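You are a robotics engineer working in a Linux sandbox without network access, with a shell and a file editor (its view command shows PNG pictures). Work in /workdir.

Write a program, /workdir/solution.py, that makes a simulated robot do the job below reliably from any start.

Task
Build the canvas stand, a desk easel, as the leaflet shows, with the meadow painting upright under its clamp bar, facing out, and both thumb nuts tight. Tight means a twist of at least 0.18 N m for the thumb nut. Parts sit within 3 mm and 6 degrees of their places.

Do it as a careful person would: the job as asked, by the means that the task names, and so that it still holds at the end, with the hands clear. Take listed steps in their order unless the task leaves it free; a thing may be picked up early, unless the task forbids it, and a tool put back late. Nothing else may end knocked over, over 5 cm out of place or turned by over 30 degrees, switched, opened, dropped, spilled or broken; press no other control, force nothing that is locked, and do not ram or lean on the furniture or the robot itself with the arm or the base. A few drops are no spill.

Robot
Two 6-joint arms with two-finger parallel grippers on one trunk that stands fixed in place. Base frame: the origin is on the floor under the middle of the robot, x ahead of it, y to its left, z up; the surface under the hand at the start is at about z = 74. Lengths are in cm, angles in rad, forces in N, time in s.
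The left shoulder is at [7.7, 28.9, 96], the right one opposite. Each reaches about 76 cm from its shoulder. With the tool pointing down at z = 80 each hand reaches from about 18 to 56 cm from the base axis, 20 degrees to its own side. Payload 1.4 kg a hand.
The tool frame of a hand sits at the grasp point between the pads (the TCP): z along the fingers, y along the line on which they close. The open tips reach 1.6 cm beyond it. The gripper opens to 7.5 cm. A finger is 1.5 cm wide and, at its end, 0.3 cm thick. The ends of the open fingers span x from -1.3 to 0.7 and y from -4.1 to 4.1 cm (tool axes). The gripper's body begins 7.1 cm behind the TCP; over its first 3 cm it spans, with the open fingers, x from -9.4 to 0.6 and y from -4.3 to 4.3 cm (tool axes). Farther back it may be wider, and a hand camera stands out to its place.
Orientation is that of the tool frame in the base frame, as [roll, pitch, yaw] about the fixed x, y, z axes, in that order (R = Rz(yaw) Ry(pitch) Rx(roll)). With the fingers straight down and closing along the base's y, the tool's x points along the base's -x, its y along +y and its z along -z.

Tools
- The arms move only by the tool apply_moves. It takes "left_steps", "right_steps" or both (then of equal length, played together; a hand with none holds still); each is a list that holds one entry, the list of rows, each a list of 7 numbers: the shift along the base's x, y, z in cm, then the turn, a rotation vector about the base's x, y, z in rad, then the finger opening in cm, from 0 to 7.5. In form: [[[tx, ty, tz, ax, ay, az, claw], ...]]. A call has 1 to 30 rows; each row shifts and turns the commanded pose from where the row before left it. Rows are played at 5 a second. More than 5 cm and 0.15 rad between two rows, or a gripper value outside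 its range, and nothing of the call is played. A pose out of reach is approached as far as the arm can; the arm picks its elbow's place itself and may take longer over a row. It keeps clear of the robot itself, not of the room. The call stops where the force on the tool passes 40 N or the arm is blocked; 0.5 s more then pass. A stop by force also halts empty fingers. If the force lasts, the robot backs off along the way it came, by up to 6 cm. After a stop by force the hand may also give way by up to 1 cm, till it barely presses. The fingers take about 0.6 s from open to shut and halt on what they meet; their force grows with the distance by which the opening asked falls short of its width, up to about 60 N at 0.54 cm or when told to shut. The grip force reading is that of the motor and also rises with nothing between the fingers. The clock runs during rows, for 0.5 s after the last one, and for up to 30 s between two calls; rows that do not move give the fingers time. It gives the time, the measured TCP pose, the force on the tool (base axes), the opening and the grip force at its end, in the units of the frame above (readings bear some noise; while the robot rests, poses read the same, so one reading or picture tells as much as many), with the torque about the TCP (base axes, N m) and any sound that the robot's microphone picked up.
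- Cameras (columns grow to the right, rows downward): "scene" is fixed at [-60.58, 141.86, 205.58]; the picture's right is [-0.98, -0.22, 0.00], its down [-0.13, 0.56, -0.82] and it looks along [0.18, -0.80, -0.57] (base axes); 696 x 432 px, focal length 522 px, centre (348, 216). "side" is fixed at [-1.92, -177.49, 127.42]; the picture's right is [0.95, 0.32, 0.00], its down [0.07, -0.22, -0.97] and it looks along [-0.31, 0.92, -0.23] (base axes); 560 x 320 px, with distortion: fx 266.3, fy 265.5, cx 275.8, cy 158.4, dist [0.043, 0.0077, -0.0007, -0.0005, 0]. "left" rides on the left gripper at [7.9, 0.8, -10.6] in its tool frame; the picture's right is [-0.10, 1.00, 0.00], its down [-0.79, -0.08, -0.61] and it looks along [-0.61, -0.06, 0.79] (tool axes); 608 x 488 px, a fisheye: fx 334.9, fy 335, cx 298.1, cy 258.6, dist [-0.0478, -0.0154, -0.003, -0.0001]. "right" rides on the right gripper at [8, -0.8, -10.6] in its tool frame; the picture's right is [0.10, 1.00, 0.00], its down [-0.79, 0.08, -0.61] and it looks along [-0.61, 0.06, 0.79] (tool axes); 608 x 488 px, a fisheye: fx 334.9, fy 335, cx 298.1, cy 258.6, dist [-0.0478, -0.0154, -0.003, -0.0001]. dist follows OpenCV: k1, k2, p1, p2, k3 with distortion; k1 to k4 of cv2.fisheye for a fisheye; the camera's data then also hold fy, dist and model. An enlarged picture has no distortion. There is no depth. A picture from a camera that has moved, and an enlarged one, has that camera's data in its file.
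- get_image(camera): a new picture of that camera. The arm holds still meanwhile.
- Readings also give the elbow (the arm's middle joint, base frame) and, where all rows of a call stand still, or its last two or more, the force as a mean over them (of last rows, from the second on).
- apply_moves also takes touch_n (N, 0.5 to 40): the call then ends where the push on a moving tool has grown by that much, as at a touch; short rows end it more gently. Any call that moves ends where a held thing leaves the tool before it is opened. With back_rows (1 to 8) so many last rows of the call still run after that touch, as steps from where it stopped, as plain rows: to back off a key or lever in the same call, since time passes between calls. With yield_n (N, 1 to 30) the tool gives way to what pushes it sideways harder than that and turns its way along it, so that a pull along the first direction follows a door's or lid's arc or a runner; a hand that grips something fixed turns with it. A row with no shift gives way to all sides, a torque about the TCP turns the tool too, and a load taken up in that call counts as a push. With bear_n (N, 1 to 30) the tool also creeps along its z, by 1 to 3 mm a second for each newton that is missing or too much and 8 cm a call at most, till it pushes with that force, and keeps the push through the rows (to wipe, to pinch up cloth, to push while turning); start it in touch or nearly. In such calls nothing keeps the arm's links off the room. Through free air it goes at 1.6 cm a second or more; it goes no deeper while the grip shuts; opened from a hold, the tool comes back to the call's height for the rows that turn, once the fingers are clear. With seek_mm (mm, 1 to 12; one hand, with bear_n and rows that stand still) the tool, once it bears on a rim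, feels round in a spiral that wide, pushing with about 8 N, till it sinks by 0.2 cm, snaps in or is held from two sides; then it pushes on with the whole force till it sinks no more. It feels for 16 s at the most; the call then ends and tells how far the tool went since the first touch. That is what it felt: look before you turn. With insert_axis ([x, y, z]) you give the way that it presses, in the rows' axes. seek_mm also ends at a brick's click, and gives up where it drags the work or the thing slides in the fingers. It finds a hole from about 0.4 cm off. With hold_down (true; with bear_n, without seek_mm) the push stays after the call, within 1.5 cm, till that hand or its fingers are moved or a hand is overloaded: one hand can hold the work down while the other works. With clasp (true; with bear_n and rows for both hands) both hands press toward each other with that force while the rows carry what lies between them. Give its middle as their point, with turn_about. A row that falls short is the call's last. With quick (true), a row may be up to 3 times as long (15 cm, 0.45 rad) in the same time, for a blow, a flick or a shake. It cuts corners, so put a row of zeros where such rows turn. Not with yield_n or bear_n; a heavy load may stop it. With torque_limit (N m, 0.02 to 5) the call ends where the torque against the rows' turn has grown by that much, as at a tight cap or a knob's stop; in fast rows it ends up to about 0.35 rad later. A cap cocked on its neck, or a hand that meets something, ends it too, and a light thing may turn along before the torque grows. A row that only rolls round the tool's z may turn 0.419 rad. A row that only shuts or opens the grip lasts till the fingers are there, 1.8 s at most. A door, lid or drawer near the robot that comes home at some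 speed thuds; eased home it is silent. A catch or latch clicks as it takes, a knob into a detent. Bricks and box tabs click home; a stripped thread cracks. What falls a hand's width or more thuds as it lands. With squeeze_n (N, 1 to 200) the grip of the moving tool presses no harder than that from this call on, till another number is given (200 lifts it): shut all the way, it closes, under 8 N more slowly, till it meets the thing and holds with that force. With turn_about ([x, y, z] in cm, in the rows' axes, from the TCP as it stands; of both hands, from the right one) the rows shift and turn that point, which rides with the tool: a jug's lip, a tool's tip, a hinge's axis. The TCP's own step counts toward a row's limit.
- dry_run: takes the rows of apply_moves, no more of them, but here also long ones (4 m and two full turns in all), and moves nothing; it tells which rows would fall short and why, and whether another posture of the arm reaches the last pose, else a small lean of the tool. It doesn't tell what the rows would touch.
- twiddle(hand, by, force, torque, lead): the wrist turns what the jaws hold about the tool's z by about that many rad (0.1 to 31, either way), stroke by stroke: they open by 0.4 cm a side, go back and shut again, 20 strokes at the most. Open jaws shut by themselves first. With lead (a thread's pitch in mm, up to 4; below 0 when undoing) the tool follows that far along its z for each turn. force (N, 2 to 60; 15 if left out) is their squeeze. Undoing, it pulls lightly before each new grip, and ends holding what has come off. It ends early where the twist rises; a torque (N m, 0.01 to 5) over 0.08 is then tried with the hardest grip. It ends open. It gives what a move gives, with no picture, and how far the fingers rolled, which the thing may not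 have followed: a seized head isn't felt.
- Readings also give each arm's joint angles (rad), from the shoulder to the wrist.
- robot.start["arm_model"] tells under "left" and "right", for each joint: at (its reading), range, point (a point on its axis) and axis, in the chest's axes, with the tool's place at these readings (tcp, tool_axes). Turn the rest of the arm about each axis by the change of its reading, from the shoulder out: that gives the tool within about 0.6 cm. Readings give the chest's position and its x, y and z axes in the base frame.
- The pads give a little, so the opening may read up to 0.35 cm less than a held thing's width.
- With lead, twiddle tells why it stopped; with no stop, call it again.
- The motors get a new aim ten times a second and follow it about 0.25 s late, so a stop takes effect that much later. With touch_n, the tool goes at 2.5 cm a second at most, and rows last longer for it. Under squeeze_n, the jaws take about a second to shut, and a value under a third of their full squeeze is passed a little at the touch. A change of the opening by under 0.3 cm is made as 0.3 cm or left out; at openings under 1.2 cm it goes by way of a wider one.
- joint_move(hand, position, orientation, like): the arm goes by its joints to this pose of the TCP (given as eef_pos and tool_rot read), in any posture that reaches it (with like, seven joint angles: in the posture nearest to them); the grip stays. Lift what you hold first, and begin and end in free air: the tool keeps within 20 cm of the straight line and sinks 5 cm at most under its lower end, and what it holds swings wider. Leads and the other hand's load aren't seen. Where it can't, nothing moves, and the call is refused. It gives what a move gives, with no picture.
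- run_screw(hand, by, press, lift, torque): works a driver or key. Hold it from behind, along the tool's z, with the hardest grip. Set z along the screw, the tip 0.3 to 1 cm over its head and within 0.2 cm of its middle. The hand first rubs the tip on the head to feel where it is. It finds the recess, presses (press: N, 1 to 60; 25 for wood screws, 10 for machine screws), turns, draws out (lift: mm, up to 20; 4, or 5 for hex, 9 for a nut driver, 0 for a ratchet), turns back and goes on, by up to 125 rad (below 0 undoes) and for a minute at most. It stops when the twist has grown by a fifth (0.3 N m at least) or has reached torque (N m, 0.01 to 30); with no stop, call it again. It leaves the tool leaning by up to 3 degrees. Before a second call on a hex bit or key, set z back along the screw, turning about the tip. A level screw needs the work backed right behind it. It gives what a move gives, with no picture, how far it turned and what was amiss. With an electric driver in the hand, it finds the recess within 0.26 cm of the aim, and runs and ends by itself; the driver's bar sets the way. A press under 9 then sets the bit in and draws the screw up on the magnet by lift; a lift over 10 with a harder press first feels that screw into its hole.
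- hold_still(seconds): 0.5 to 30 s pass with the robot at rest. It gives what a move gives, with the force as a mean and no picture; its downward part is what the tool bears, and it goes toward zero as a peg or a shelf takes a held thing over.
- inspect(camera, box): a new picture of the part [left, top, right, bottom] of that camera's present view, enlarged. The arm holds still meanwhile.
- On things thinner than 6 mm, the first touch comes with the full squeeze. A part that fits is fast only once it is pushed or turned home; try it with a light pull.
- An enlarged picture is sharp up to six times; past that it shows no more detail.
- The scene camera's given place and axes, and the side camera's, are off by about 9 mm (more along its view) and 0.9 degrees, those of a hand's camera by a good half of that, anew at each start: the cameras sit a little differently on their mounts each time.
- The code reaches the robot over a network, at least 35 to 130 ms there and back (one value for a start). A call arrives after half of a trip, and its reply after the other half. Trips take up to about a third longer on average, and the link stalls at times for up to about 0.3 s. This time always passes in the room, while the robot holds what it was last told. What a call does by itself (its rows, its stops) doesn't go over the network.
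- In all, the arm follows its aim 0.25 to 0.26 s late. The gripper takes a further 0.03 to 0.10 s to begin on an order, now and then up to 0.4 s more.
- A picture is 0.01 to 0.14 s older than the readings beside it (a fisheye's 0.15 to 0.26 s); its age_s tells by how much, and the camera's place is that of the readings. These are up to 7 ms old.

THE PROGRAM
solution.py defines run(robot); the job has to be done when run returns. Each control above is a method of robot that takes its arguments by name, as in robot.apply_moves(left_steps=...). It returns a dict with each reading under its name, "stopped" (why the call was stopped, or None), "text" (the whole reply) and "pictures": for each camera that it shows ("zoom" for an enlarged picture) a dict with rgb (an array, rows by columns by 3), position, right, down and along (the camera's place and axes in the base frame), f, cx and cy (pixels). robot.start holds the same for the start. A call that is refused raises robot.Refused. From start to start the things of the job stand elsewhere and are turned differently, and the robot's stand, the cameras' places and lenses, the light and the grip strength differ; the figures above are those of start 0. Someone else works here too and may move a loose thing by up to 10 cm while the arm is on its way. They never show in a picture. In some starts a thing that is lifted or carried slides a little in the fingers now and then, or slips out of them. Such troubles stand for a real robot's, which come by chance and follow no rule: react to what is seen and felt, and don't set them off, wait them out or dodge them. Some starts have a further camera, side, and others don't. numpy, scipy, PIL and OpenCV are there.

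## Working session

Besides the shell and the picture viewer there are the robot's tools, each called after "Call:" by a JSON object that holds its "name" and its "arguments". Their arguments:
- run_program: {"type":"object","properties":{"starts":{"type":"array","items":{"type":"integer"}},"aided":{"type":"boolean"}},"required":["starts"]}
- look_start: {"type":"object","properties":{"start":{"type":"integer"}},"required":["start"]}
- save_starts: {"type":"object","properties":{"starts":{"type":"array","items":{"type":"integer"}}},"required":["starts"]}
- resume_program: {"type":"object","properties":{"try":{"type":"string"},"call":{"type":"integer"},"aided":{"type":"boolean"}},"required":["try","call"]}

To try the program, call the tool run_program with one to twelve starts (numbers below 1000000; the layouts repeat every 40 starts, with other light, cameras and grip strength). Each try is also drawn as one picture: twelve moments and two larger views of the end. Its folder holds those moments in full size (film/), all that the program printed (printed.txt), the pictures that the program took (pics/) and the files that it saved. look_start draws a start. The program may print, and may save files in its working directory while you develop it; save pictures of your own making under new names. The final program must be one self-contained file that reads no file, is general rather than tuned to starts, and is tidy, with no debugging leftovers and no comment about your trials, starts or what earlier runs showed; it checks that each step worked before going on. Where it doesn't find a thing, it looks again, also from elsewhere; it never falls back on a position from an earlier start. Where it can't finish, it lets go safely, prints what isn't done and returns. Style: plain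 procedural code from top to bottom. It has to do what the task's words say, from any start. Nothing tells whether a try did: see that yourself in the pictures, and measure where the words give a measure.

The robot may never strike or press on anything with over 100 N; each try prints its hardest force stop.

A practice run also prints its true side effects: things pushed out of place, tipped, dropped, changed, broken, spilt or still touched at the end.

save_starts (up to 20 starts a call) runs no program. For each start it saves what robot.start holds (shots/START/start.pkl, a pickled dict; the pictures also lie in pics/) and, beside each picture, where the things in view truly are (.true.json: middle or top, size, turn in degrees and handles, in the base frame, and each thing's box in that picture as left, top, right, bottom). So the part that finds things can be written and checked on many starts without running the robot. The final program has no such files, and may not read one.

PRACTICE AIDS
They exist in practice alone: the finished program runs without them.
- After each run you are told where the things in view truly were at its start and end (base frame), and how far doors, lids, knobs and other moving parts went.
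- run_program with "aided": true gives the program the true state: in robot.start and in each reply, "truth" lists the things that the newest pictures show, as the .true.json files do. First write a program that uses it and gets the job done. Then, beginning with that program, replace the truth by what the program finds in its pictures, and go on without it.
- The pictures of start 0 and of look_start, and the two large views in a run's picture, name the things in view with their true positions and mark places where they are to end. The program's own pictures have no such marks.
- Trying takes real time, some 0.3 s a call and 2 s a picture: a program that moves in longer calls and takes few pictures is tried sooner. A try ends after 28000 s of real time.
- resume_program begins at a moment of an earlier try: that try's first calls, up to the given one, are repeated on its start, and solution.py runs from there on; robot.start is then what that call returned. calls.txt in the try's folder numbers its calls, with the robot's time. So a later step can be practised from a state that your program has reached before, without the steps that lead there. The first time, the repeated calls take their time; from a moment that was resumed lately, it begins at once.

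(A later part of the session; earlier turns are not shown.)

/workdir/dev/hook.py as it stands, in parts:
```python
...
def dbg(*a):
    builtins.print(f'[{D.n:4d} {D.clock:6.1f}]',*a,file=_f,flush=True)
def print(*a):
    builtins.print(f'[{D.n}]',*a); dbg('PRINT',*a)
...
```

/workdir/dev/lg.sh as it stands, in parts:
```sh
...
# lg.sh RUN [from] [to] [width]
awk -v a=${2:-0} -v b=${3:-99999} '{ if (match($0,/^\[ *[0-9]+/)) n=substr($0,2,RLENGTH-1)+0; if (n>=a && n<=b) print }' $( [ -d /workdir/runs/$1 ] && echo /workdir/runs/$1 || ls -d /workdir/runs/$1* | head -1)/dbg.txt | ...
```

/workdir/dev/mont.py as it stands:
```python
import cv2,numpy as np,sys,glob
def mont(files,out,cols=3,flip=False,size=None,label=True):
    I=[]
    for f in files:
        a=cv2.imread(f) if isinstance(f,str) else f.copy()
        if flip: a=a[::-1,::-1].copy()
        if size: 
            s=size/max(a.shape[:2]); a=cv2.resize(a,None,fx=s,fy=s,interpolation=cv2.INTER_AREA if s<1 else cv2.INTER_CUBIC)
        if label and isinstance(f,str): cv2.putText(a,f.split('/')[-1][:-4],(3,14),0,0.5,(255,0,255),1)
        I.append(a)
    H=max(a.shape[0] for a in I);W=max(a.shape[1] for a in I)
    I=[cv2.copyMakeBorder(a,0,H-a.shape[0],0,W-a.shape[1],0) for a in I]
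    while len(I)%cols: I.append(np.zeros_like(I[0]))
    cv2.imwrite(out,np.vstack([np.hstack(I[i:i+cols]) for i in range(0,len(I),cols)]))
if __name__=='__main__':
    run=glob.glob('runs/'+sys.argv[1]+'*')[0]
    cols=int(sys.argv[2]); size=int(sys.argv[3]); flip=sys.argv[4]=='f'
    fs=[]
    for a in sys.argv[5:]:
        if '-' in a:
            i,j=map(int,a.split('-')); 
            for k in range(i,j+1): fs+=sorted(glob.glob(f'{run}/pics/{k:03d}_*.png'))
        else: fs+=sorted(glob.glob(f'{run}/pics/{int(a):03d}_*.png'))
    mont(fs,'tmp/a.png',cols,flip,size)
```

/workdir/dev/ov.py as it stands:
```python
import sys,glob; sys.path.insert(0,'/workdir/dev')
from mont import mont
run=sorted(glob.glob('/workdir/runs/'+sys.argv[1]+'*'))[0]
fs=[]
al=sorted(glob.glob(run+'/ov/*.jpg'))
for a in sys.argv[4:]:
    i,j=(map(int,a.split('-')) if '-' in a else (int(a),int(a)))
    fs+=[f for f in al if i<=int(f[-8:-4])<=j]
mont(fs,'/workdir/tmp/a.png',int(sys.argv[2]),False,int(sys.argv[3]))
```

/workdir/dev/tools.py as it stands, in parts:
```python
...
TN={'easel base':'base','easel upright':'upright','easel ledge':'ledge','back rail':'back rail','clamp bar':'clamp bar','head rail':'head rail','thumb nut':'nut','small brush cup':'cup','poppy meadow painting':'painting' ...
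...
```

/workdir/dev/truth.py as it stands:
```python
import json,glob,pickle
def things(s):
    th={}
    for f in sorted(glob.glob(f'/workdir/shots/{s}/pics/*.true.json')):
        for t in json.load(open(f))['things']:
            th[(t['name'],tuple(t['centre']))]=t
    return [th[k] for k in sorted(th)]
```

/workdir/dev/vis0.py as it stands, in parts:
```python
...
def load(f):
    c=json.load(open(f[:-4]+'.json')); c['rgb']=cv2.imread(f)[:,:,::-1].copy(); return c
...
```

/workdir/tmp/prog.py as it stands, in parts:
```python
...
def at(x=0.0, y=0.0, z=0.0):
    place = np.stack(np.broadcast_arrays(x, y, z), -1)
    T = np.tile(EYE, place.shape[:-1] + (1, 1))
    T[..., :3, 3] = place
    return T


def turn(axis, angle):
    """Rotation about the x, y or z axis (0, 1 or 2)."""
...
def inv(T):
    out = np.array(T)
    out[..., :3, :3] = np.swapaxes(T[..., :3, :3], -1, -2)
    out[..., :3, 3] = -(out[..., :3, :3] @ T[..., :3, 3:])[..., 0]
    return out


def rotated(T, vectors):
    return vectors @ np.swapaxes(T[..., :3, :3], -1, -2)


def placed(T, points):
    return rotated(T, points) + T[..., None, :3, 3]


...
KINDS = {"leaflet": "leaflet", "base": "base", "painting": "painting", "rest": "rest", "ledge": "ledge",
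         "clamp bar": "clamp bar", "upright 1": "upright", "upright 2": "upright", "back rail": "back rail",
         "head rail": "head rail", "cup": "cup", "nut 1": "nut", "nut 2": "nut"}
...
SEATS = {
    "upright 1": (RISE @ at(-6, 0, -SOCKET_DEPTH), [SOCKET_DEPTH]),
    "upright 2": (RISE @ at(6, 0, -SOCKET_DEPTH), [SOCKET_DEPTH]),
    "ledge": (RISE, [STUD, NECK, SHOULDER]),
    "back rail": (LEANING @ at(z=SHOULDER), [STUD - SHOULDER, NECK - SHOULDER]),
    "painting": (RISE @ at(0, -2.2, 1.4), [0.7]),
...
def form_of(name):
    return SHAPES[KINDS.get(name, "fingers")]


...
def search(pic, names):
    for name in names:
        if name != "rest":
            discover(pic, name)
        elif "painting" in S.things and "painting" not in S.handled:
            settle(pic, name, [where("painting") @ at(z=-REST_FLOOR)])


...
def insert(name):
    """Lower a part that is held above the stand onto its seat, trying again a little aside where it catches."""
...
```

View /workdir/tmp/a.png

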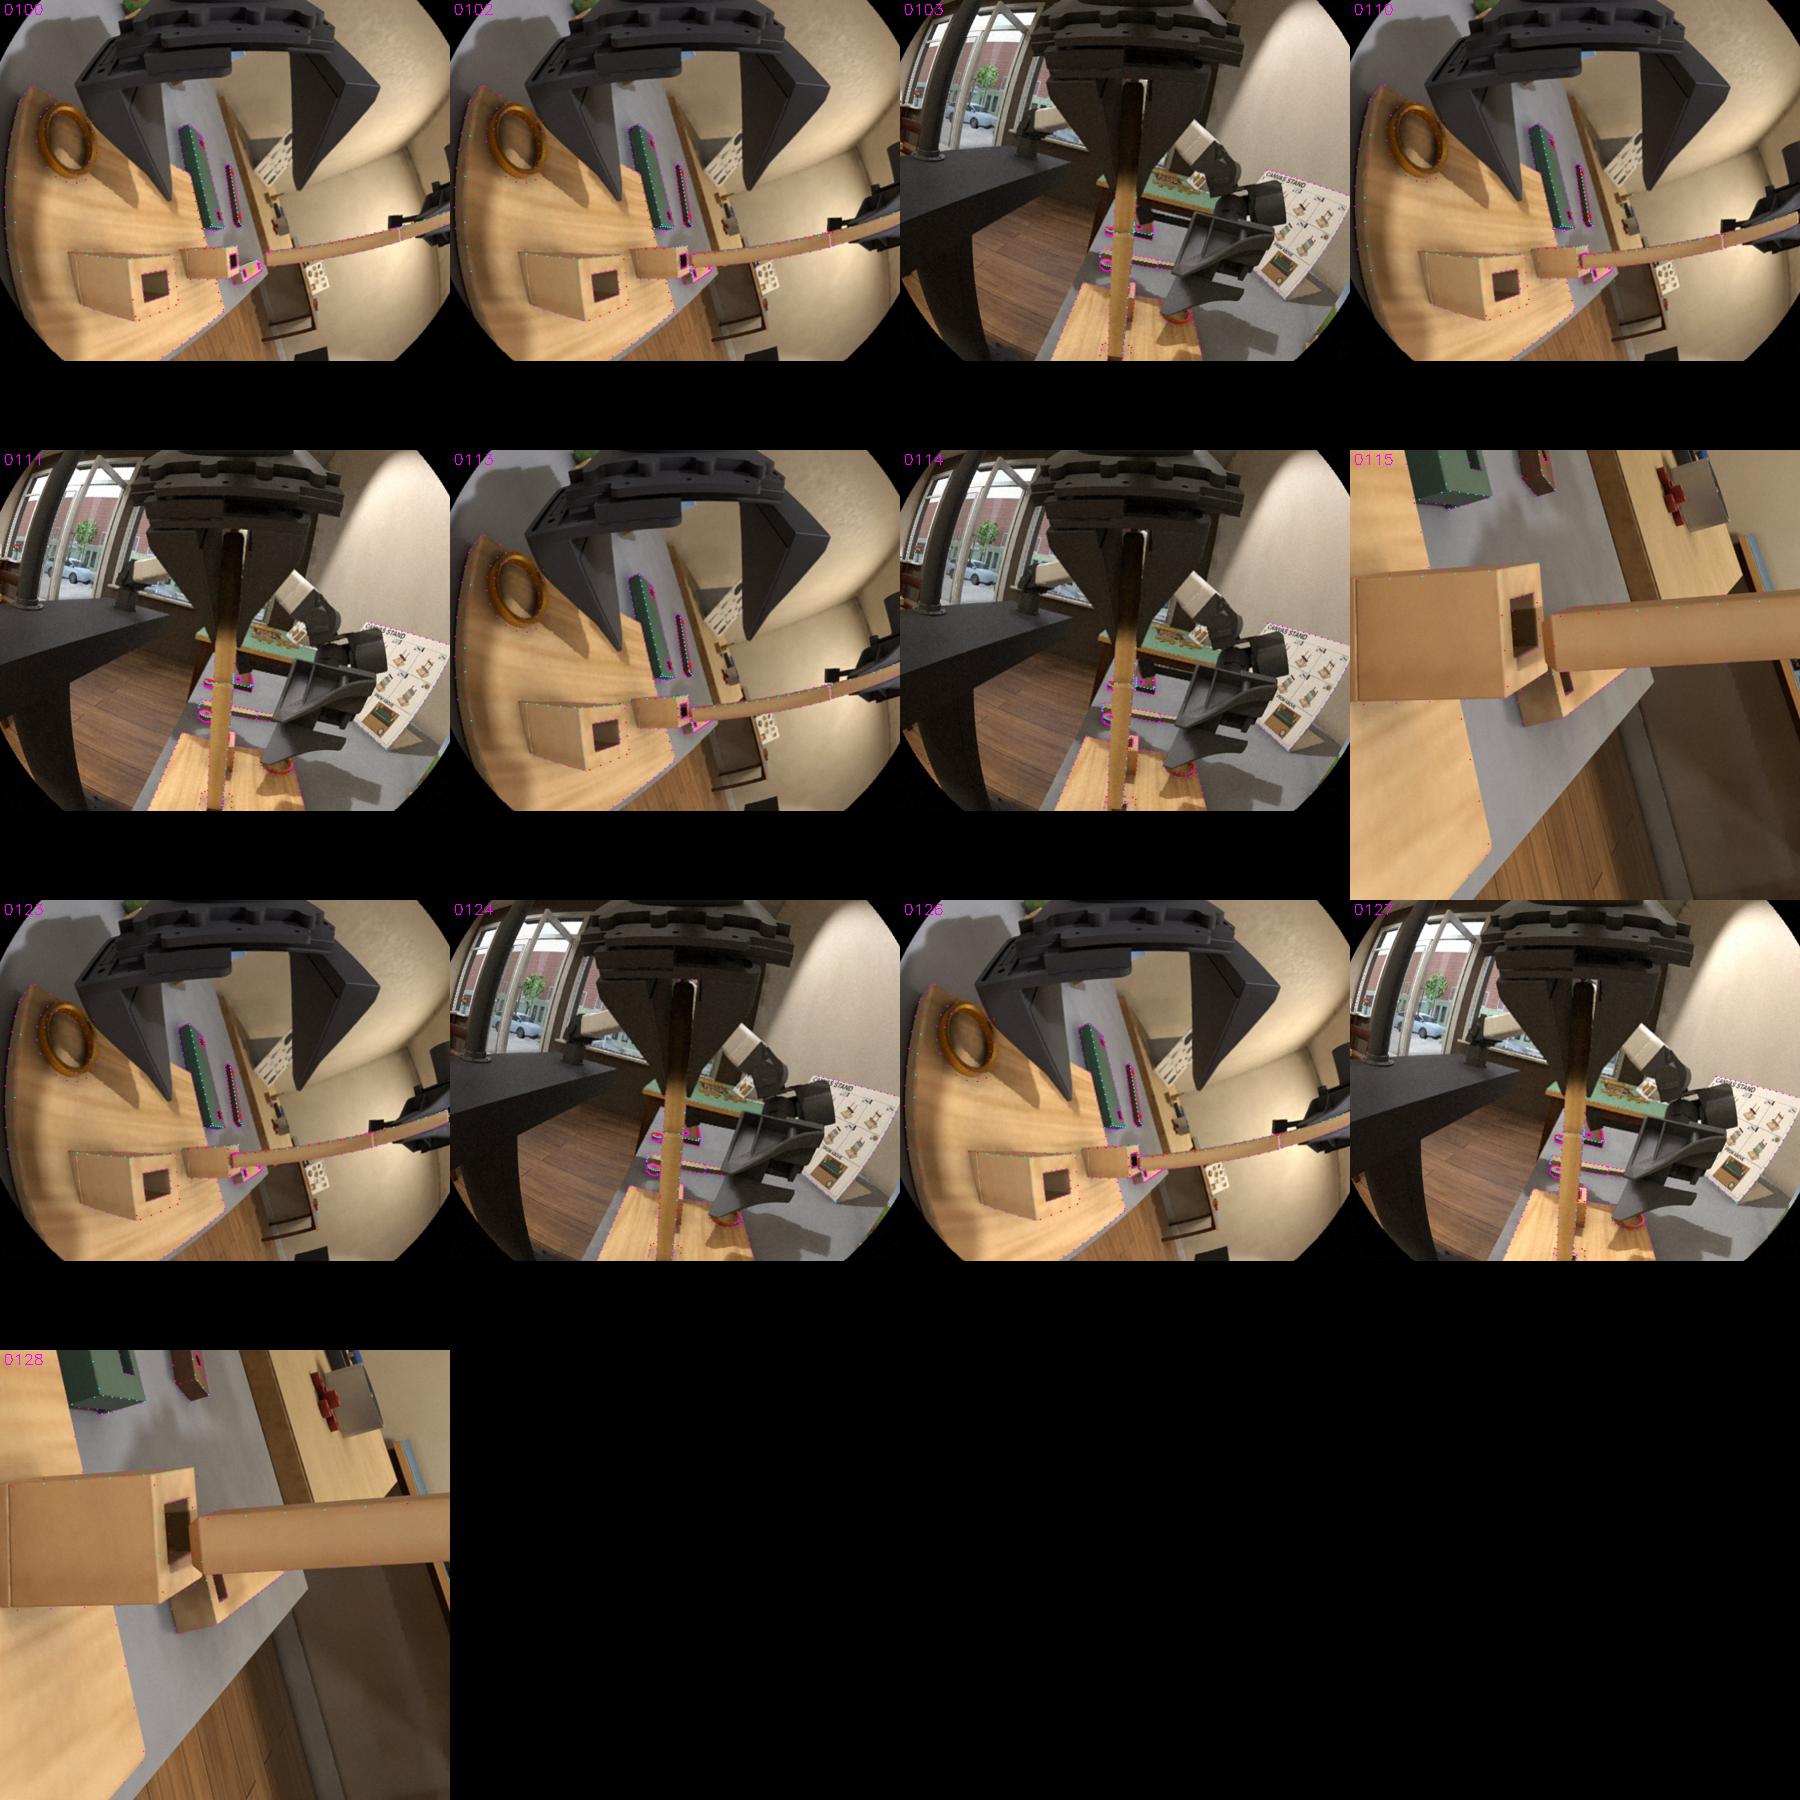

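```bash
cd /workdir; cat > dev/fl.sh <<'E'
#!/bin/bash
# fl.sh RUN from to [width] [keep-regex]: full log with bystanders trimmed
awk -v a=$2 -v b=$3 '{ if (match($0,/^\[ *[0-9]+/)) n=substr($0,2,RLENGTH-1)+0; if (n>=a && n<=b) print }' /workdir/runs/$1/dbg.txt | grep -v -e CHECKP -e discover -e ' find ' -e '< fetch' -e '< present' -e '> fetch' -e '> present' -e next_move | python3 -c "
import sys,re
keep=sys.argv[1]
for l in sys.stdin:
    if 'absorb' in l: l=re.sub(r'([a-z][a-z ]*?[a-z12])=[-0-9./]+ ',lambda m:m.group(0) if re.search(keep,m.group(1)) else '',l.replace('  ',' ; ').replace('zoom ','zoom ; '))
    print(l.rstrip()[:int(sys.argv[2])])
" "${5:-base}" ${4:-130}
E
bash dev/fl.sh 027_start1 478 530 130 'base|painting|ledge' | head -70; python3 dev/ov.py 027_start1 4 450 486-520
```

```text
[ 478 ; 879.8] absorb right ; base=0.63/0.11 1.1s
[ 478  879.8] > post_watcher painting
[ 479  881.4]   claw left 7.50 -> 7.46 0.0
[ 480  887.2] < post_watcher painting True 8.7s
[ 481 ; 887.2] absorb left ; base=0.78/0.21 ledge=0.81/0.36 painting=0.21/0.19 0.8s
[ 482  890.5]   glide right calls 1 err [0.37 0.69 0.43] [ 0.38 -1.52 -1.66] F [1.2, 1.9, 3.6]
[ 483 ; 890.5] absorb left ; base=0.63/0.06 ledge=0.44/0.06 painting=0.31/0.05 0.7s
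[ 484 ; 890.5] absorb right ; base=0.47/0.20 0.5s
[ 484  890.5]    line_up [ 0.93 -1.14  2.02  0.92 -0.9   2.36]
[ 485  893.0]    line_up [ 0.66 -0.72  1.62  0.66 -0.57  1.89]
[ 486  894.0]    line_up [ 0.56 -0.53  1.54  0.56 -0.48  1.8 ]
[ 487  894.9]    line_up [ 0.52 -0.46  1.41  0.52 -0.45  1.69]
[ 488  895.9]    line_up [ 0.59 -0.24  1.25  0.59 -0.3   1.54]
[ 489  896.9]    line_up [ 0.74 -0.19  1.19  0.73 -0.29  1.51]
[ 490  897.8]    line_up [ 0.8  -0.05  1.06  0.8  -0.15  1.42]
[ 492  900.1]    sink 0.76 lag 0.25 push 1.2 [0.72 0.15 0.85 0.71 0.08 1.16] [-1.6, -2.4, 23.3]
[ 493  901.3]    sink 0.36 lag 0.36 push 4.6 [0.71 0.18 0.58 0.71 0.13 0.86] [-4.0, -1.1, 26.4]
[ 494  902.4]    sink -0.04 lag 0.52 push 8.5 [0.66 0.35 0.35 0.66 0.26 0.61] [-4.7, -3.7, 30.1]
[ 496 ; 903.4] absorb left ; base=0.69/0.16 ledge=0.58/0.24 painting=0.71/1.06 0.8s
[ 497 ; 903.4] absorb right ; base=0.07/0.00 0.6s
[ 497  903.4]    after sink [-0.29 -0.48  0.43 -0.29 -0.09  0.7 ]
[ 498  906.7]   glide right calls 1 err [ 0.47 -0.35 -0.62] [-0.19  2.04 -1.24] F [-2.7, -1.4, 19.4]
[ 499 ; 906.7] absorb left ; base=0.68/0.01 ledge=0.53/0.10 painting=0.54/0.43 1.0s
[ 500 ; 906.7] absorb right ; base=0.76/0.58 painting=0.17/0.41 0.4s
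[ 501 ; 906.7] absorb left zoom ; base=0.63/0.01 ledge=0.06/0.00 painting=0.02/0.00 0.6s
[ 502 ; 906.7] absorb left zoom ; base=0.57/0.00 ledge=0.17/0.00 painting=0.06/0.00 0.2s
[ 502  906.7]    line_up [-0.53 -0.42  0.93 -0.53 -0.19  0.73]
[ 503  910.6]    line_up [-1.15  0.14  0.76 -1.16  0.28  0.3 ]
[ 504  911.7]    line_up [-0.85  0.29  0.75 -0.86  0.37  0.34]
[ 505  912.7]    line_up [-0.91  0.22  0.79 -0.91  0.26  0.4 ]
[ 506  913.6]    line_up [-0.81  0.16  0.9  -0.82  0.18  0.55]
[ 507  914.6]    line_up [-0.66  0.15  0.84 -0.66  0.17  0.56]
[ 508  915.5]    line_up [-0.39  0.15  0.85 -0.4   0.18  0.65]
[ 510  917.7]    sink 0.36 lag 0.28 push 8.5 [-0.11  0.11  0.64 -0.11  0.01  0.64] [2.3, -4.1, 14.0]
[ 512 ; 918.6] absorb left ; base=0.78/0.02 ledge=0.76/0.15 painting=0.32/0.00 0.4s
[ 513 ; 918.6] absorb right ; base=0.58/0.38 painting=0.32/0.00 0.6s
[ 513  918.6]    after sink [-0.25 -0.22  0.75 -0.25 -0.32  0.77]
[ 514  921.8]   glide right calls 1 err [ 0.13  0.05 -0.56] [ 0.05 -0.24 -0.03] F [0.2, -0.1, -1.6]
[ 515 ; 921.8] absorb left ; base=0.80/0.04 ledge=0.74/0.20 painting=0.31/0.01 0.4s
[ 516 ; 921.8] absorb right ; base=0.70/0.12 painting=0.21/0.00 0.6s
[ 517 ; 921.8] absorb left zoom ; base=0.80/0.01 ledge=0.80/0.03 painting=0.18/0.01 0.5s
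[ 518 ; 921.8] absorb left zoom ; ledge=0.63/0.05 painting=0.09/0.00 0.2s
[ 518  921.8]    line_up [-0.03 -0.18  1.14 -0.03 -0.17  1.18]
[ 519  925.8]    line_up [ 0.11 -0.13  1.03  0.11 -0.09  1.08]
[ 520  926.7]    line_up [-0.01 -0.14  1.07 -0.01 -0.08  1.06]
[ 521  927.9]    sink 0.67 lag 0.15 push 4.2 [0.02 0.08 0.82 0.02 0.1  0.82] [2.2, -0.2, 3.6]
[ 522  929.0]    sink 0.27 lag 0.44 push 7.4 [0.08 0.15 0.69 0.08 0.17 0.72] [2.1, -1.0, 6.8]
[ 524 ; 930.0] absorb left ; base=0.79/0.02 ledge=0.76/0.11 painting=0.30/0.00 0.4s
[ 525 ; 930.0] absorb right ; base=0.60/0.32 painting=0.27/0.00 0.5s
[ 525  930.0]    after sink [ 0.05 -0.05  0.84  0.05 -0.04  0.87]
[ 526  933.1]   glide right calls 1 err [-0.1   0.02 -0.22] [-0.08 -0.13  0.41] F [-1.1, 0.3, -2.1]
[ 527 ; 933.1] absorb left ; base=0.79/0.02 ledge=0.70/0.25 painting=0.29/0.00 0.4s
[ 528 ; 933.1] absorb right ; base=0.63/0.12 painting=0.24/0.00 0.3s
[ 529 ; 933.1] absorb left zoom ; base=0.78/0.01 ledge=0.73/0.03 painting=0.08/0.00 0.7s
[ 530 ; 933.1] absorb left zoom ; ledge=0.61/0.03 painting=0.09/0.00 0.4s
[ 530  933.1]    line_up [0.01 0.13 1.57 0.01 0.08 1.6 ]
```

View /workdir/tmp/a.png

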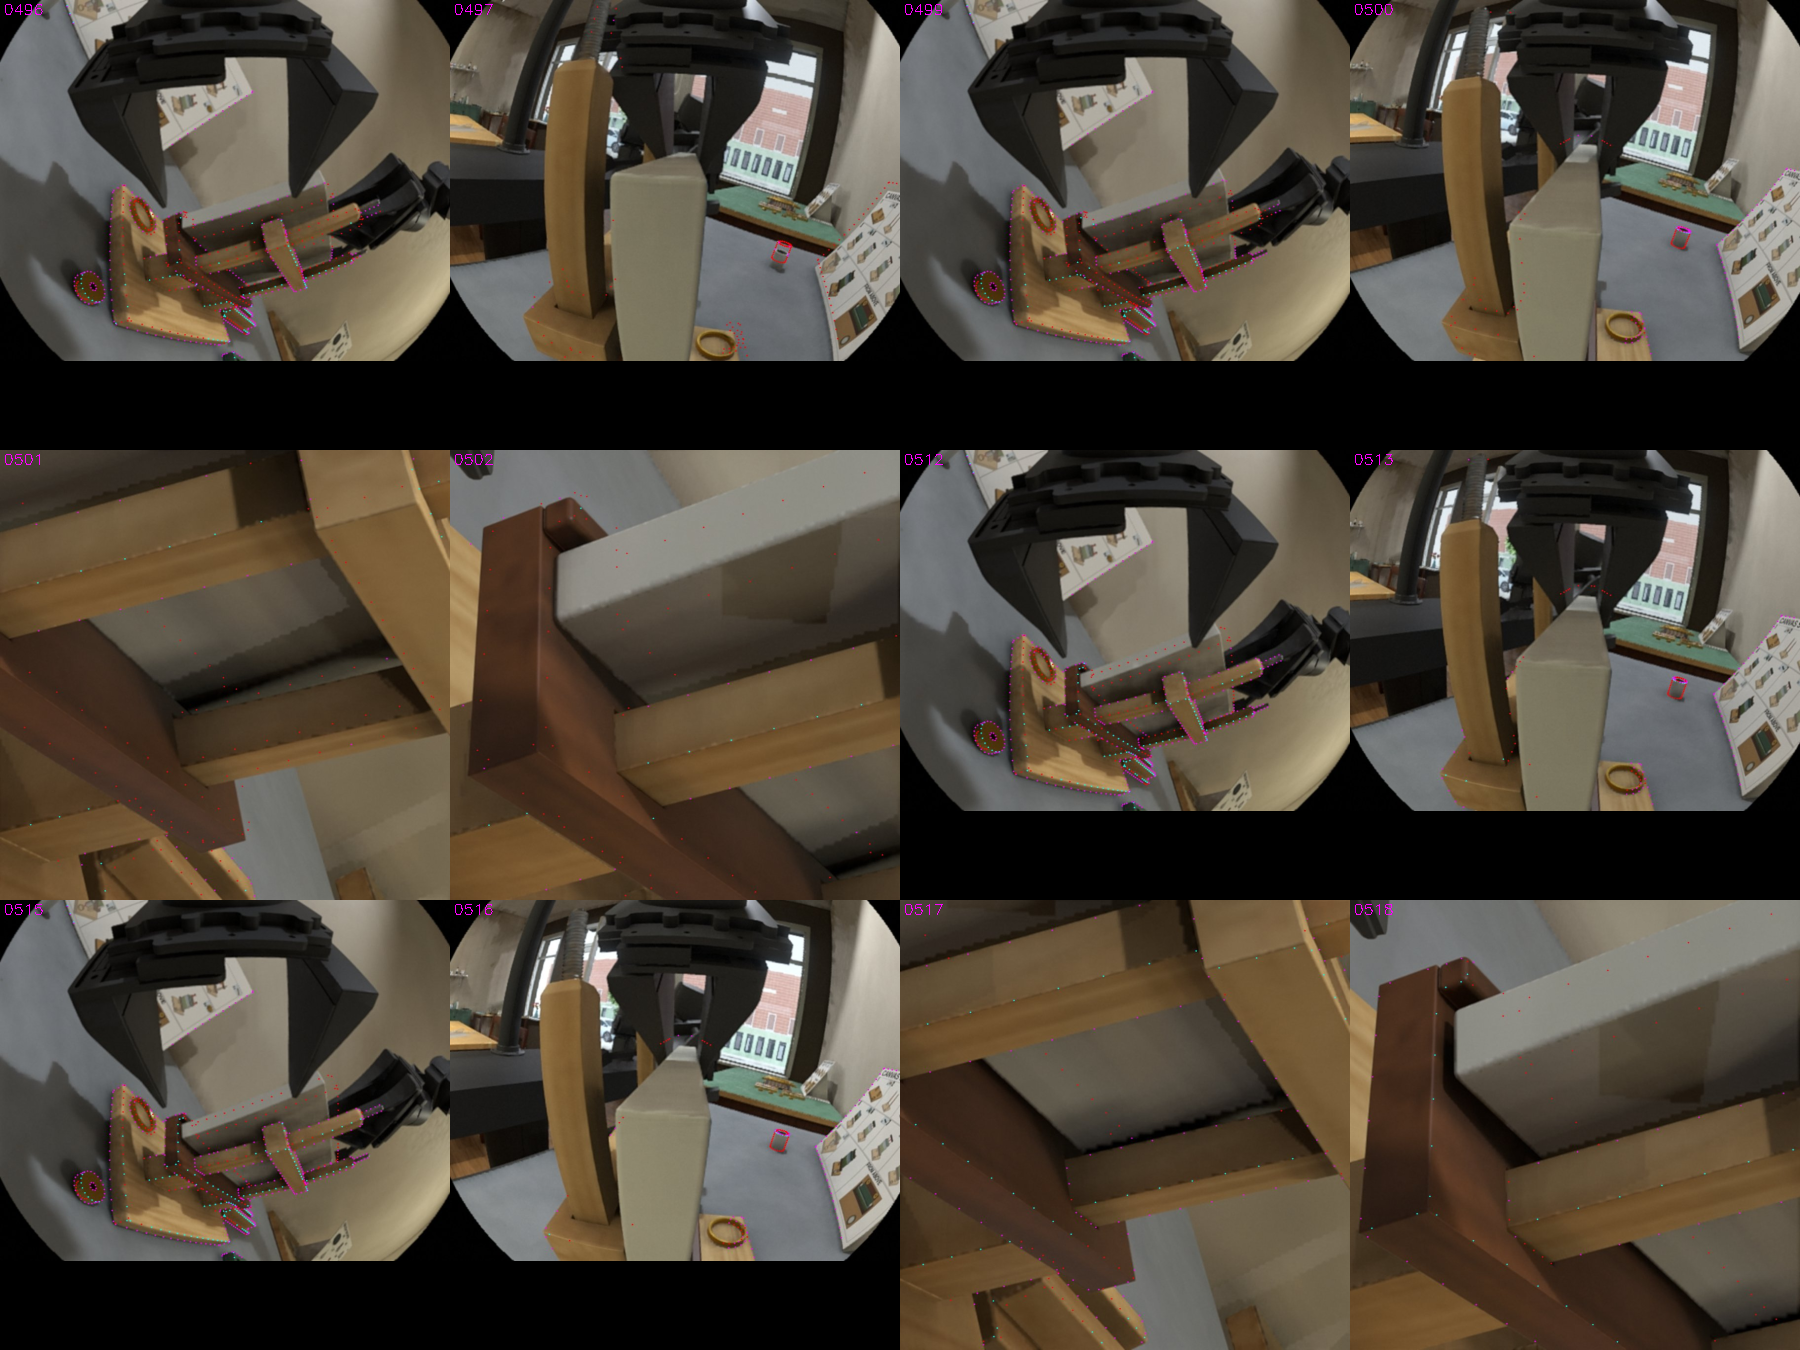

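```bash
cd /workdir; cat > dev/fin.py <<'E'
import sys,pickle,re,glob; sys.path.insert(0,'/workdir/dev')
from tools import *
# true offsets from the seats at the end of aided runs
for r in sorted(glob.glob('/workdir/runs/'+sys.argv[1]+'*')):
    if not os.path.exists(r+'/log.pkl'): continue
    log=pickle.load(open(r+'/log.pkl','rb')); last={}
    for n,name,kw,rep in log:
        for t in (rep.get('truth') or []):
            if t['name'] in TN and 'centre' in t:
                k=TN[t['name']]; last.setdefault(k,[]); 
        cur={}
        for t in (rep.get('truth') or []):
            if t['name'] in TN and 'centre' in t: cur.setdefault(TN[t['name']],[]).append(t)
        for k,v in cur.items():
            if len(v)==(2 if k in('nut','upright') else 1): last[k]=v
    b=last['base'][0]; B=at(*b['centre'][:2],74)@turn(2,np.radians(b['yaw'])); out=[]
    for nm in SEATS:
        if not last.get(KINDS[nm]): continue
        seat=B@SEATS[nm][0]; c=placed(seat,form_of(nm).middle[None])[0]
        d=min((rotated(inv(seat),np.array(t['centre'])-c) for t in last[KINDS[nm]]),key=length)
        out.append(f'{nm[:5]}({d[0]:.2f},{d[1]:.2f},{d[2]:.2f})')
    print(os.path.basename(r),' '.join(out))
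E
python3 dev/fin.py 027; ls runs/027_start7; cat runs/027_start7/printed.txt
```

```text
027_start1 uprig(0.04,0.30,0.14) uprig(0.04,0.42,0.16) ledge(-0.02,0.14,0.07) back (0.15,0.04,0.02) paint(0.12,0.44,0.01) clamp(0.15,0.08,0.10) head (0.17,0.13,0.12) nut 1(20.74,-0.89,-24.80) nut 2(8.74,-0.89,-24.80) cup(32.28,-18.59,-2.00)
027_start14 uprig(-0.00,0.29,0.13) uprig(-0.08,0.43,0.16) ledge(0.04,0.10,0.07) back (-0.02,0.08,0.03) paint(-0.01,0.48,0.02) clamp(-0.02,0.12,0.11) head (-0.03,0.16,0.13) nut 1(-0.01,0.04,0.13) nut 2(-0.09,0.19,0.16) cup(0.04,0.05,0.20)
027_start16 uprig(-0.05,0.33,0.14) uprig(-0.04,0.31,0.14) ledge(-0.04,0.09,0.07) back (-0.03,0.12,0.04) paint(-0.22,0.51,0.03) clamp(-0.04,0.07,0.10) head (0.03,0.17,0.13) nut 1(0.03,0.11,0.15) nut 2(-0.06,0.10,0.14) cup(-0.10,-0.08,0.20)
027_start17 uprig(-9.26,-8.59,-15.04) uprig(-21.26,-8.59,-15.04) ledge(-28.33,-11.62,-8.60) back (19.20,-11.72,-17.17) paint(23.98,13.86,-4.73) clamp(29.79,-12.23,-22.83) head (40.34,-6.66,-24.81) nut 1(-0.71,-21.99,-29.24) nut 2(0.64,-19.99,-28.82) cup(-48.32,-9.81,-2.00)
027_start2 uprig(0.08,0.32,0.14) uprig(0.10,0.45,0.16) ledge(0.07,0.20,0.09) back (0.06,0.14,0.04) paint(-39.12,2.72,-7.50) clamp(-19.85,-14.44,-23.30) head (-13.92,-10.15,-25.55) nut 1(-19.39,1.60,-24.27) nut 2(-31.39,1.60,-24.27) cup(42.67,12.20,-2.00)
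027_start21 uprig(0.00,0.33,0.14) uprig(-0.08,0.39,0.15) ledge(0.02,0.14,0.07) back (0.03,0.11,0.03) paint(-0.12,0.44,0.01) clamp(-0.06,0.12,0.11) head (0.01,0.20,0.14) nut 1(-0.03,0.08,0.14) nut 2(-0.11,0.15,0.15) cup(0.12,0.01,0.20)
027_start3 uprig(0.06,0.41,0.16) uprig(0.07,0.40,0.15) ledge(0.05,0.13,0.07) back (0.06,0.17,0.05) paint(0.23,0.52,0.03) clamp(0.03,0.12,0.11) head (0.14,0.26,0.15) nut 1(0.08,0.17,0.16) nut 2(0.06,0.06,0.13) cup(0.07,-0.07,0.20)
027_start4 uprig(0.09,0.33,0.14) uprig(0.05,0.24,0.13) ledge(0.01,0.10,0.07) back (0.03,0.13,0.04) paint(0.13,0.40,0.01) clamp(-0.01,0.09,0.10) head (0.07,0.18,0.13) nut 1(0.04,0.09,0.14) nut 2(-0.00,-0.00,0.12) cup(0.03,-0.10,0.20)
027_start5 uprig(-0.00,0.32,0.14) uprig(-0.10,0.42,0.16) ledge(-0.00,0.09,0.07) back (-0.00,0.12,0.04) paint(-0.00,0.50,0.02) clamp(-0.00,0.07,0.10) head (-0.00,0.27,0.15) nut 1(-0.00,0.10,0.14) nut 2(-0.10,0.10,0.14) cup(0.10,-0.02,0.20)
027_start6 uprig(0.04,0.31,0.14) uprig(0.05,0.23,0.13) ledge(0.04,0.09,0.07) back (0.04,0.03,0.02) paint(-0.08,0.40,0.01) clamp(-33.87,-32.82,-27.17) head (-51.80,-13.60,-26.27) nut 1(18.73,-2.21,-25.07) nut 2(6.73,-2.21,-25.07) cup(22.98,12.65,-2.00)
027_start7 uprig(0.02,0.36,0.15) uprig(-0.08,0.33,0.14) ledge(0.04,0.13,0.07) back (0.05,0.15,0.04) paint(-0.33,0.46,0.02) clamp(0.00,0.05,0.40) head (0.04,0.28,0.15) nut 1(0.04,0.16,0.16) nut 2(-0.06,0.13,0.15) cup(-0.01,-0.02,0.20)
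calls.txt
ck_0.pkl
ck_109.pkl
ck_129.pkl
ck_147.pkl
ck_159.pkl
ck_176.pkl
ck_195.pkl
ck_207.pkl
ck_216.pkl
ck_233.pkl
ck_252.pkl
ck_28.pkl
ck_283.pkl
ck_299.pkl
ck_325.pkl
ck_344.pkl
ck_375.pkl
ck_394.pkl
ck_41.pkl
ck_472.pkl
ck_488.pkl
ck_49.pkl
ck_513.pkl
ck_516.pkl
ck_535.pkl
ck_553.pkl
ck_61.pkl
ck_620.pkl
ck_630.pkl
ck_640.pkl
ck_653.pkl
ck_684.pkl
ck_72.pkl
ck_750.pkl
ck_753.pkl
ck_767.pkl
ck_783.pkl
ck_86.pkl
ck_95.pkl
dbg.txt
film
film.png
log.pkl
ov
pics
printed.txt
solution.py
st
start.pkl
[214] Setback: no free way was found for the left hand.
[515] Setback: no free way was found for the right hand.
[620] The nut 1 is tightened to about 0.31 N m.
[750] The nut 2 is tightened to about 0.33 N m.
[783] The stand is built.
calls 783 clock 1435.2 real 2621
```

```bash
cd /workdir; bash dev/fl.sh 027_start7 344 472 150 'base|painting|clamp' | grep -v -e claw -e 'glide' | head -120
```

```text
[ 344  616.0] < post_watcher painting True 17.7s
[ 345 ; 616.0] absorb left ; base=0.65/0.14 clamp bar=0.88/0.16 painting=0.51/0.20 0.4s
[ 347 ; 619.5] absorb left ; base=0.67/0.02 clamp bar=0.89/0.02 painting=0.52/0.15 0.3s
[ 348 ; 619.5] absorb right ; base=0.56/0.09 painting=0.68/0.04 0.5s
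[ 348  619.5]    line_up [0.12 0.02 2.02 0.12 0.1  1.91]
[ 349  621.6]    line_up [-0.1  -0.02  1.62 -0.1  -0.03  1.5 ]
[ 350  622.6]    line_up [-0.16  0.1   1.42 -0.16  0.08  1.33]
[ 351  623.6]    line_up [ 0.03 -0.02  1.11  0.03 -0.01  1.13]
[ 352  624.8]    sink 0.72 lag 0.09 push 3.4 [0.31 0.08 0.72 0.31 0.06 0.9 ] [1.9, -1.9, 2.9]
[ 353  626.1]    sink 0.32 lag 0.35 push 6.1 [0.37 0.08 0.57 0.36 0.05 0.78] [-2.8, -2.8, 4.8]
[ 354  627.3]    sink -0.05 lag 0.68 push 11.2 [0.39 0.06 0.52 0.39 0.02 0.74] [1.1, -2.2, 10.7]
[ 356 ; 628.3] absorb left ; base=0.75/0.08 clamp bar=0.89/0.04 painting=0.86/0.46 0.4s
[ 357 ; 628.3] absorb right ; base=0.57/0.23 painting=0.51/0.20 0.5s
[ 357  628.3]    after sink [0.23 0.09 0.41 0.22 0.03 0.13]
[ 359 ; 631.0] absorb left ; base=0.70/0.04 clamp bar=0.89/0.01 painting=0.92/0.23 0.3s
[ 360 ; 631.0] absorb right ; base=0.57/0.13 painting=0.59/0.05 0.9s
[ 361 ; 631.0] absorb left zoom ; base=0.78/0.01 clamp bar=0.75/0.01 painting=0.86/0.02 0.2s
[ 362 ; 631.0] absorb left zoom ; painting=0.88/0.02 0.1s
[ 362  631.0]    line_up [-0.66 -0.09  1.72 -0.67 -0.08  1.29]
[ 363  634.0]    line_up [-0.17  0.09  1.56 -0.17  0.09  1.39]
[ 364  635.0]    line_up [-0.21 -0.07  1.39 -0.21 -0.05  1.34]
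[ 365  636.0]    line_up [ 0.05 -0.06  1.25  0.05 -0.04  1.27]
[ 366  637.1]    sink 0.86 lag 0.05 push 1.6 [ 0.01 -0.01  0.89  0.01 -0.02  0.92] [0.8, -0.1, 0.7]
[ 367  638.3]    sink 0.46 lag 0.04 push 0.7 [ 0.09 -0.06  0.49  0.09 -0.02  0.5 ] [-2.3, -0.4, -0.8]
[ 368  639.5]    sink 0.06 lag 0.02 push 1.8 [-0.   -0.04  0.07 -0.   -0.03  0.08] [0.0, 0.6, 0.8]
[ 369  640.5]    sink -0.05 lag 0.09 push 3.1 [ 0.1  -0.05  0.01  0.1  -0.04  0.06] [0.9, -0.5, 2.2]
[ 371 ; 641.5] absorb left ; base=0.75/0.02 clamp bar=0.89/0.02 painting=0.91/0.19 0.3s
[ 372 ; 641.5] absorb right ; base=0.55/0.07 painting=0.48/0.08 0.5s
[ 372  641.5]    after sink [ 0.05 -0.03 -0.11  0.05 -0.   -0.03]
[ 372  641.5] > let_go painting base
[ 375 ; 646.1] absorb right ; base=0.64/0.10 painting=0.71/0.08 0.7s
[ 375  646.1] < let_go painting base  8.0s
[ 375  646.1] < mount painting  147.0s
[ 375  646.1] > mount clamp bar
[ 375  646.1] > take right clamp bar 87
[ 379 ; 661.2] absorb right ; base=0.71/0.09 painting=0.87/0.23 clamp bar=0.96/0.11 0.3s
[ 383 ; 665.1] absorb right ; base=0.51/0.18 painting=0.77/0.16 clamp bar=0.88/0.15 0.3s
[ 389 ; 672.5] absorb right ; base=0.79/0.08 painting=0.84/0.07 clamp bar=0.90/0.16 1.0s
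[ 389  672.5] < take right clamp bar 87  31.5s
[ 391 ; 682.2] absorb right ; base=0.55/0.21 painting=0.44/0.17 clamp bar=0.87/0.01 0.4s
[ 391  682.2] > post_watcher clamp bar
[ 394  692.6] < post_watcher clamp bar True 12.7s
[ 395 ; 692.6] absorb left ; painting=0.95/0.07 clamp bar=0.56/0.01 0.2s
[ 397 ; 694.4] absorb left ; painting=0.95/0.03 clamp bar=0.61/0.03 0.2s
[ 398 ; 694.4] absorb right ; base=0.47/0.07 painting=0.78/0.17 clamp bar=0.89/0.01 0.5s
[ 398  694.4]    line_up [-0.08  0.07  6.48 -0.08  0.08  6.51]
[ 399  696.6]    line_up [-0.05  0.05  5.97 -0.05  0.06  6.02]
[ 400  697.6]    line_up [-0.02  0.    5.75 -0.02  0.    5.81]
[ 401  698.8]    sink 5.38 lag -0.12 push -1.5 [0.26 0.07 5.26 0.26 0.16 5.27] [0.3, -0.1, -1.1]
[ 402  700.0]    sink 4.98 lag -0.07 push -1.0 [0.04 0.11 4.91 0.04 0.12 4.91] [0.4, 0.6, -0.5]
[ 403  701.2]    sink 4.58 lag -0.04 push -0.2 [0.06 0.13 4.54 0.06 0.14 4.54] [0.5, -0.1, 0.3]
[ 404  702.4]    sink 4.18 lag -0.08 push -0.9 [0.05 0.08 4.11 0.05 0.08 4.1 ] [-2.3, -1.2, -1.1]
[ 405  703.6]    sink 3.15 lag -0.06 push -0.8 [0.02 0.02 3.09 0.02 0.02 3.08] [0.3, 0.3, -0.3]
[ 406  704.8]    sink 2.75 lag 0.01 push 0.1 [ 0.14 -0.04  2.75  0.14 -0.02  2.76] [-0.3, -0.1, 0.4]
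[ 407  706.0]    sink 2.35 lag -0.06 push -1.5 [ 0.13 -0.07  2.29  0.13 -0.07  2.3 ] [-2.7, 0.0, -1.7]
[ 408  707.2]    sink 1.95 lag -0.08 push -0.4 [ 0.13 -0.04  1.87  0.13 -0.03  1.87] [0.4, 0.8, 0.1]
[ 409  708.7]    sink 0.35 lag 0.14 push 4.1 [ 0.23 -0.18  0.47  0.23 -0.17  0.5 ] [-1.0, -0.6, 4.3]
[ 410  709.9]    sink -0.05 lag 0.39 push 9.5 [ 0.26 -0.6   0.32  0.26 -0.6   0.37] [-0.6, -0.8, 9.9]
[ 412 ; 710.9] absorb left ; painting=0.91/0.29 clamp bar=0.81/0.12 0.5s
[ 413 ; 710.9] absorb right ; base=0.39/0.13 clamp bar=0.78/0.08 0.5s
[ 413  710.9]    after sink [ 0.45 -0.63  0.45  0.45 -0.73  0.42]
[ 415 ; 715.4] absorb left ; painting=0.92/0.08 clamp bar=0.54/0.10 0.2s
[ 416 ; 715.4] absorb right ; base=0.70/0.04 painting=0.78/0.07 clamp bar=0.91/0.06 0.5s
[ 417 ; 715.4] absorb left zoom ; clamp bar=0.84/0.01 0.1s
[ 418 ; 715.4] absorb left zoom ; clamp bar=0.89/0.02 0.1s
[ 418  715.4]    line_up [-0.16 -0.05  6.03 -0.16  0.17  6.07]
[ 419  718.3]    line_up [ 0.03 -0.01  5.91  0.03  0.11  5.97]
[ 420  719.3]    line_up [-0.03 -0.    5.76 -0.03  0.06  5.82]
[ 421  720.5]    sink 5.39 lag -0.09 push 0.4 [-0.05  0.1   5.32 -0.05  0.1   5.28] [1.1, 0.2, 0.2]
[ 422  721.7]    sink 4.99 lag -0.16 push 0.7 [-0.03  0.17  4.84 -0.03  0.08  4.81] [1.1, 0.7, 0.6]
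[ 423  722.9]    sink 4.59 lag -0.02 push 0.7 [-0.02  0.12  4.58 -0.02  0.03  4.56] [0.2, 0.7, 0.4]
[ 424  724.1]    sink 4.19 lag 0.03 push 0.4 [-0.02  0.16  4.23 -0.02  0.08  4.21] [0.0, -0.5, -0.1]
[ 425  725.3]    sink 3.15 lag 0.01 push 0.9 [-0.11  0.09  3.17 -0.11 -0.04  3.14] [-0.4, 0.0, 0.4]
[ 426  726.5]    sink 2.75 lag 0.11 push 2.0 [-0.12  0.09  2.88 -0.12 -0.04  2.84] [-0.3, 1.5, 1.7]
[ 427  727.7]    sink 2.35 lag 0.06 push 1.2 [-0.31  0.07  2.48 -0.31 -0.08  2.33] [-1.0, 0.5, 0.7]
[ 428  728.9]    sink 1.95 lag -0.02 push -0.1 [-0.23 -0.03  1.99 -0.23 -0.18  1.87] [-2.2, -0.7, -1.0]
[ 429  730.3]    sink 0.35 lag 0.09 push 5.7 [-0.12 -0.47  0.48 -0.12 -0.62  0.4 ] [0.0, 0.9, 5.5]
[ 430  731.5]    sink -0.05 lag 0.32 push 11.6 [-0.08 -0.51  0.31 -0.08 -0.63  0.23] [-0.9, -1.4, 11.1]
[ 432 ; 732.5] absorb left ; painting=0.90/0.42 clamp bar=0.81/0.11 0.2s
[ 433 ; 732.5] absorb right ; base=0.37/0.07 painting=0.33/0.06 clamp bar=0.81/0.05 0.6s
[ 433  732.5]    after sink [ 0.09 -0.48  0.52  0.08 -0.65  0.36]
[ 435  736.1]    sink 0.13 lag 0.28 push 7.8 [-0.01 -0.5   0.43 -0.01 -0.57  0.4 ] [-4.6, -2.2, 8.4]
[ 436  737.3]    sink -0.27 lag 0.59 push 15.6 [ 0.05 -0.49  0.33  0.04 -0.54  0.3 ] [-2.8, -1.7, 16.7]
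[ 438 ; 738.3] absorb left ; painting=0.93/0.23 clamp bar=0.75/0.06 0.2s
[ 439 ; 738.3] absorb right ; base=0.35/0.05 painting=0.37/0.04 clamp bar=0.79/0.03 0.5s
[ 439  738.3]    after sink [ 0.28 -0.43  0.49  0.28 -0.56  0.47]
[ 441  741.9]    sink 0.15 lag 0.29 push 8.4 [ 0.02 -0.42  0.4   0.02 -0.33  0.49] [-4.0, 0.0, 12.3]
[ 443 ; 742.8] absorb left ; painting=0.93/0.13 clamp bar=0.90/0.14 0.4s
[ 444 ; 742.8] absorb right ; base=0.63/0.06 painting=0.56/0.07 clamp bar=0.83/0.09 1.1s
[ 444  742.8]    after sink [ 0.11 -0.56  0.51  0.11 -0.37  0.52]
[ 446  746.6]    sink 0.23 lag 0.27 push 5.5 [ 0.11 -0.35  0.48  0.11 -0.24  0.53] [-1.1, 0.9, 11.0]
[ 447  747.8]    sink -0.17 lag 0.49 push 13.2 [-0.04 -0.47  0.28 -0.04 -0.41  0.36] [-5.2, 1.0, 18.1]
[ 449 ; 748.8] absorb left ; painting=0.91/0.26 clamp bar=0.88/0.14 0.3s
[ 450 ; 748.8] absorb right ; base=0.31/0.07 painting=0.67/0.09 clamp bar=0.81/0.07 0.6s
[ 450  748.8]    after sink [ 0.15 -0.43  0.53  0.15 -0.46  0.48]
[ 452  752.6]    sink 0.18 lag 0.23 push 8.5 [ 0.07 -0.24  0.39  0.07 -0.28  0.43] [-3.4, -1.7, 16.5]
[ 453  753.8]    sink -0.22 lag 0.47 push 12.9 [ 0.07 -0.29  0.22  0.07 -0.33  0.26] [-4.3, -0.7, 20.9]
[ 455 ; 754.8] absorb left ; painting=0.85/0.18 clamp bar=0.89/0.21 0.3s
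[ 456 ; 754.8] absorb right ; base=0.34/0.11 painting=0.65/0.08 clamp bar=0.78/0.09 0.5s
[ 456  754.8]    after sink [ 0.14 -0.33  0.59  0.14 -0.43  0.51]
[ 458  758.4]    sink 0.13 lag 0.29 push 7.3 [ 0.09 -0.15  0.39  0.09 -0.22  0.45] [-4.6, 0.4, 20.8]
[ 459  759.6]    sink -0.27 lag 0.27 push 7.4 [ 0.03 -0.02 -0.03  0.03 -0.1   0.04] [-5.2, 0.9, 20.8]
[ 460  760.6]    sink -0.5 lag 0.32 push 11.1 [ 0.01  0.09 -0.24  0.01 -0.   -0.13] [-6.4, 0.0, 24.3]
[ 462 ; 761.6] absorb left ; painting=0.82/0.18 clamp bar=0.47/0.29 0.4s
[ 463 ; 761.6] absorb right ; base=0.30/0.61 painting=0.44/0.49 clamp bar=0.77/0.15 0.5s
[ 463  761.6]    after sink [ 0.24 -0.43  0.33  0.23 -0.53  0.43]
[ 465  765.2]    sink 0.02 lag 0.1 push 1.9 [ 0.13  0.02  0.07  0.13 -0.03  0.17] [-4.0, 0.3, 22.6]
[ 466  766.4]    sink -0.38 lag 0.27 push 10.5 [ 0.11  0.03 -0.16  0.11 -0.02 -0.07] [-4.7, -1.4, 31.1]
[ 468 ; 767.4] absorb left ; painting=0.88/0.17 clamp bar=0.04/0.00 0.2s
[ 469 ; 767.4] absorb right ; base=0.26/0.42 painting=0.31/0.34 clamp bar=0.94/0.03 0.5s
[ 469  767.4]    after sink [0.21 0.08 0.15 0.21 0.01 0.11]
[ 469  767.4] > let_go clamp bar base
[ 472 ; 772.3] absorb right ; base=0.57/0.64 clamp bar=0.65/0.71 painting=0.89/0.77 1.0s
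[ 472  772.3] < let_go clamp bar base  14.1s
[ 472  772.3] < mount clamp bar  292.9s
[ 472  772.3] > mount head rail
[ 472  772.3] > take right head rail 223
```

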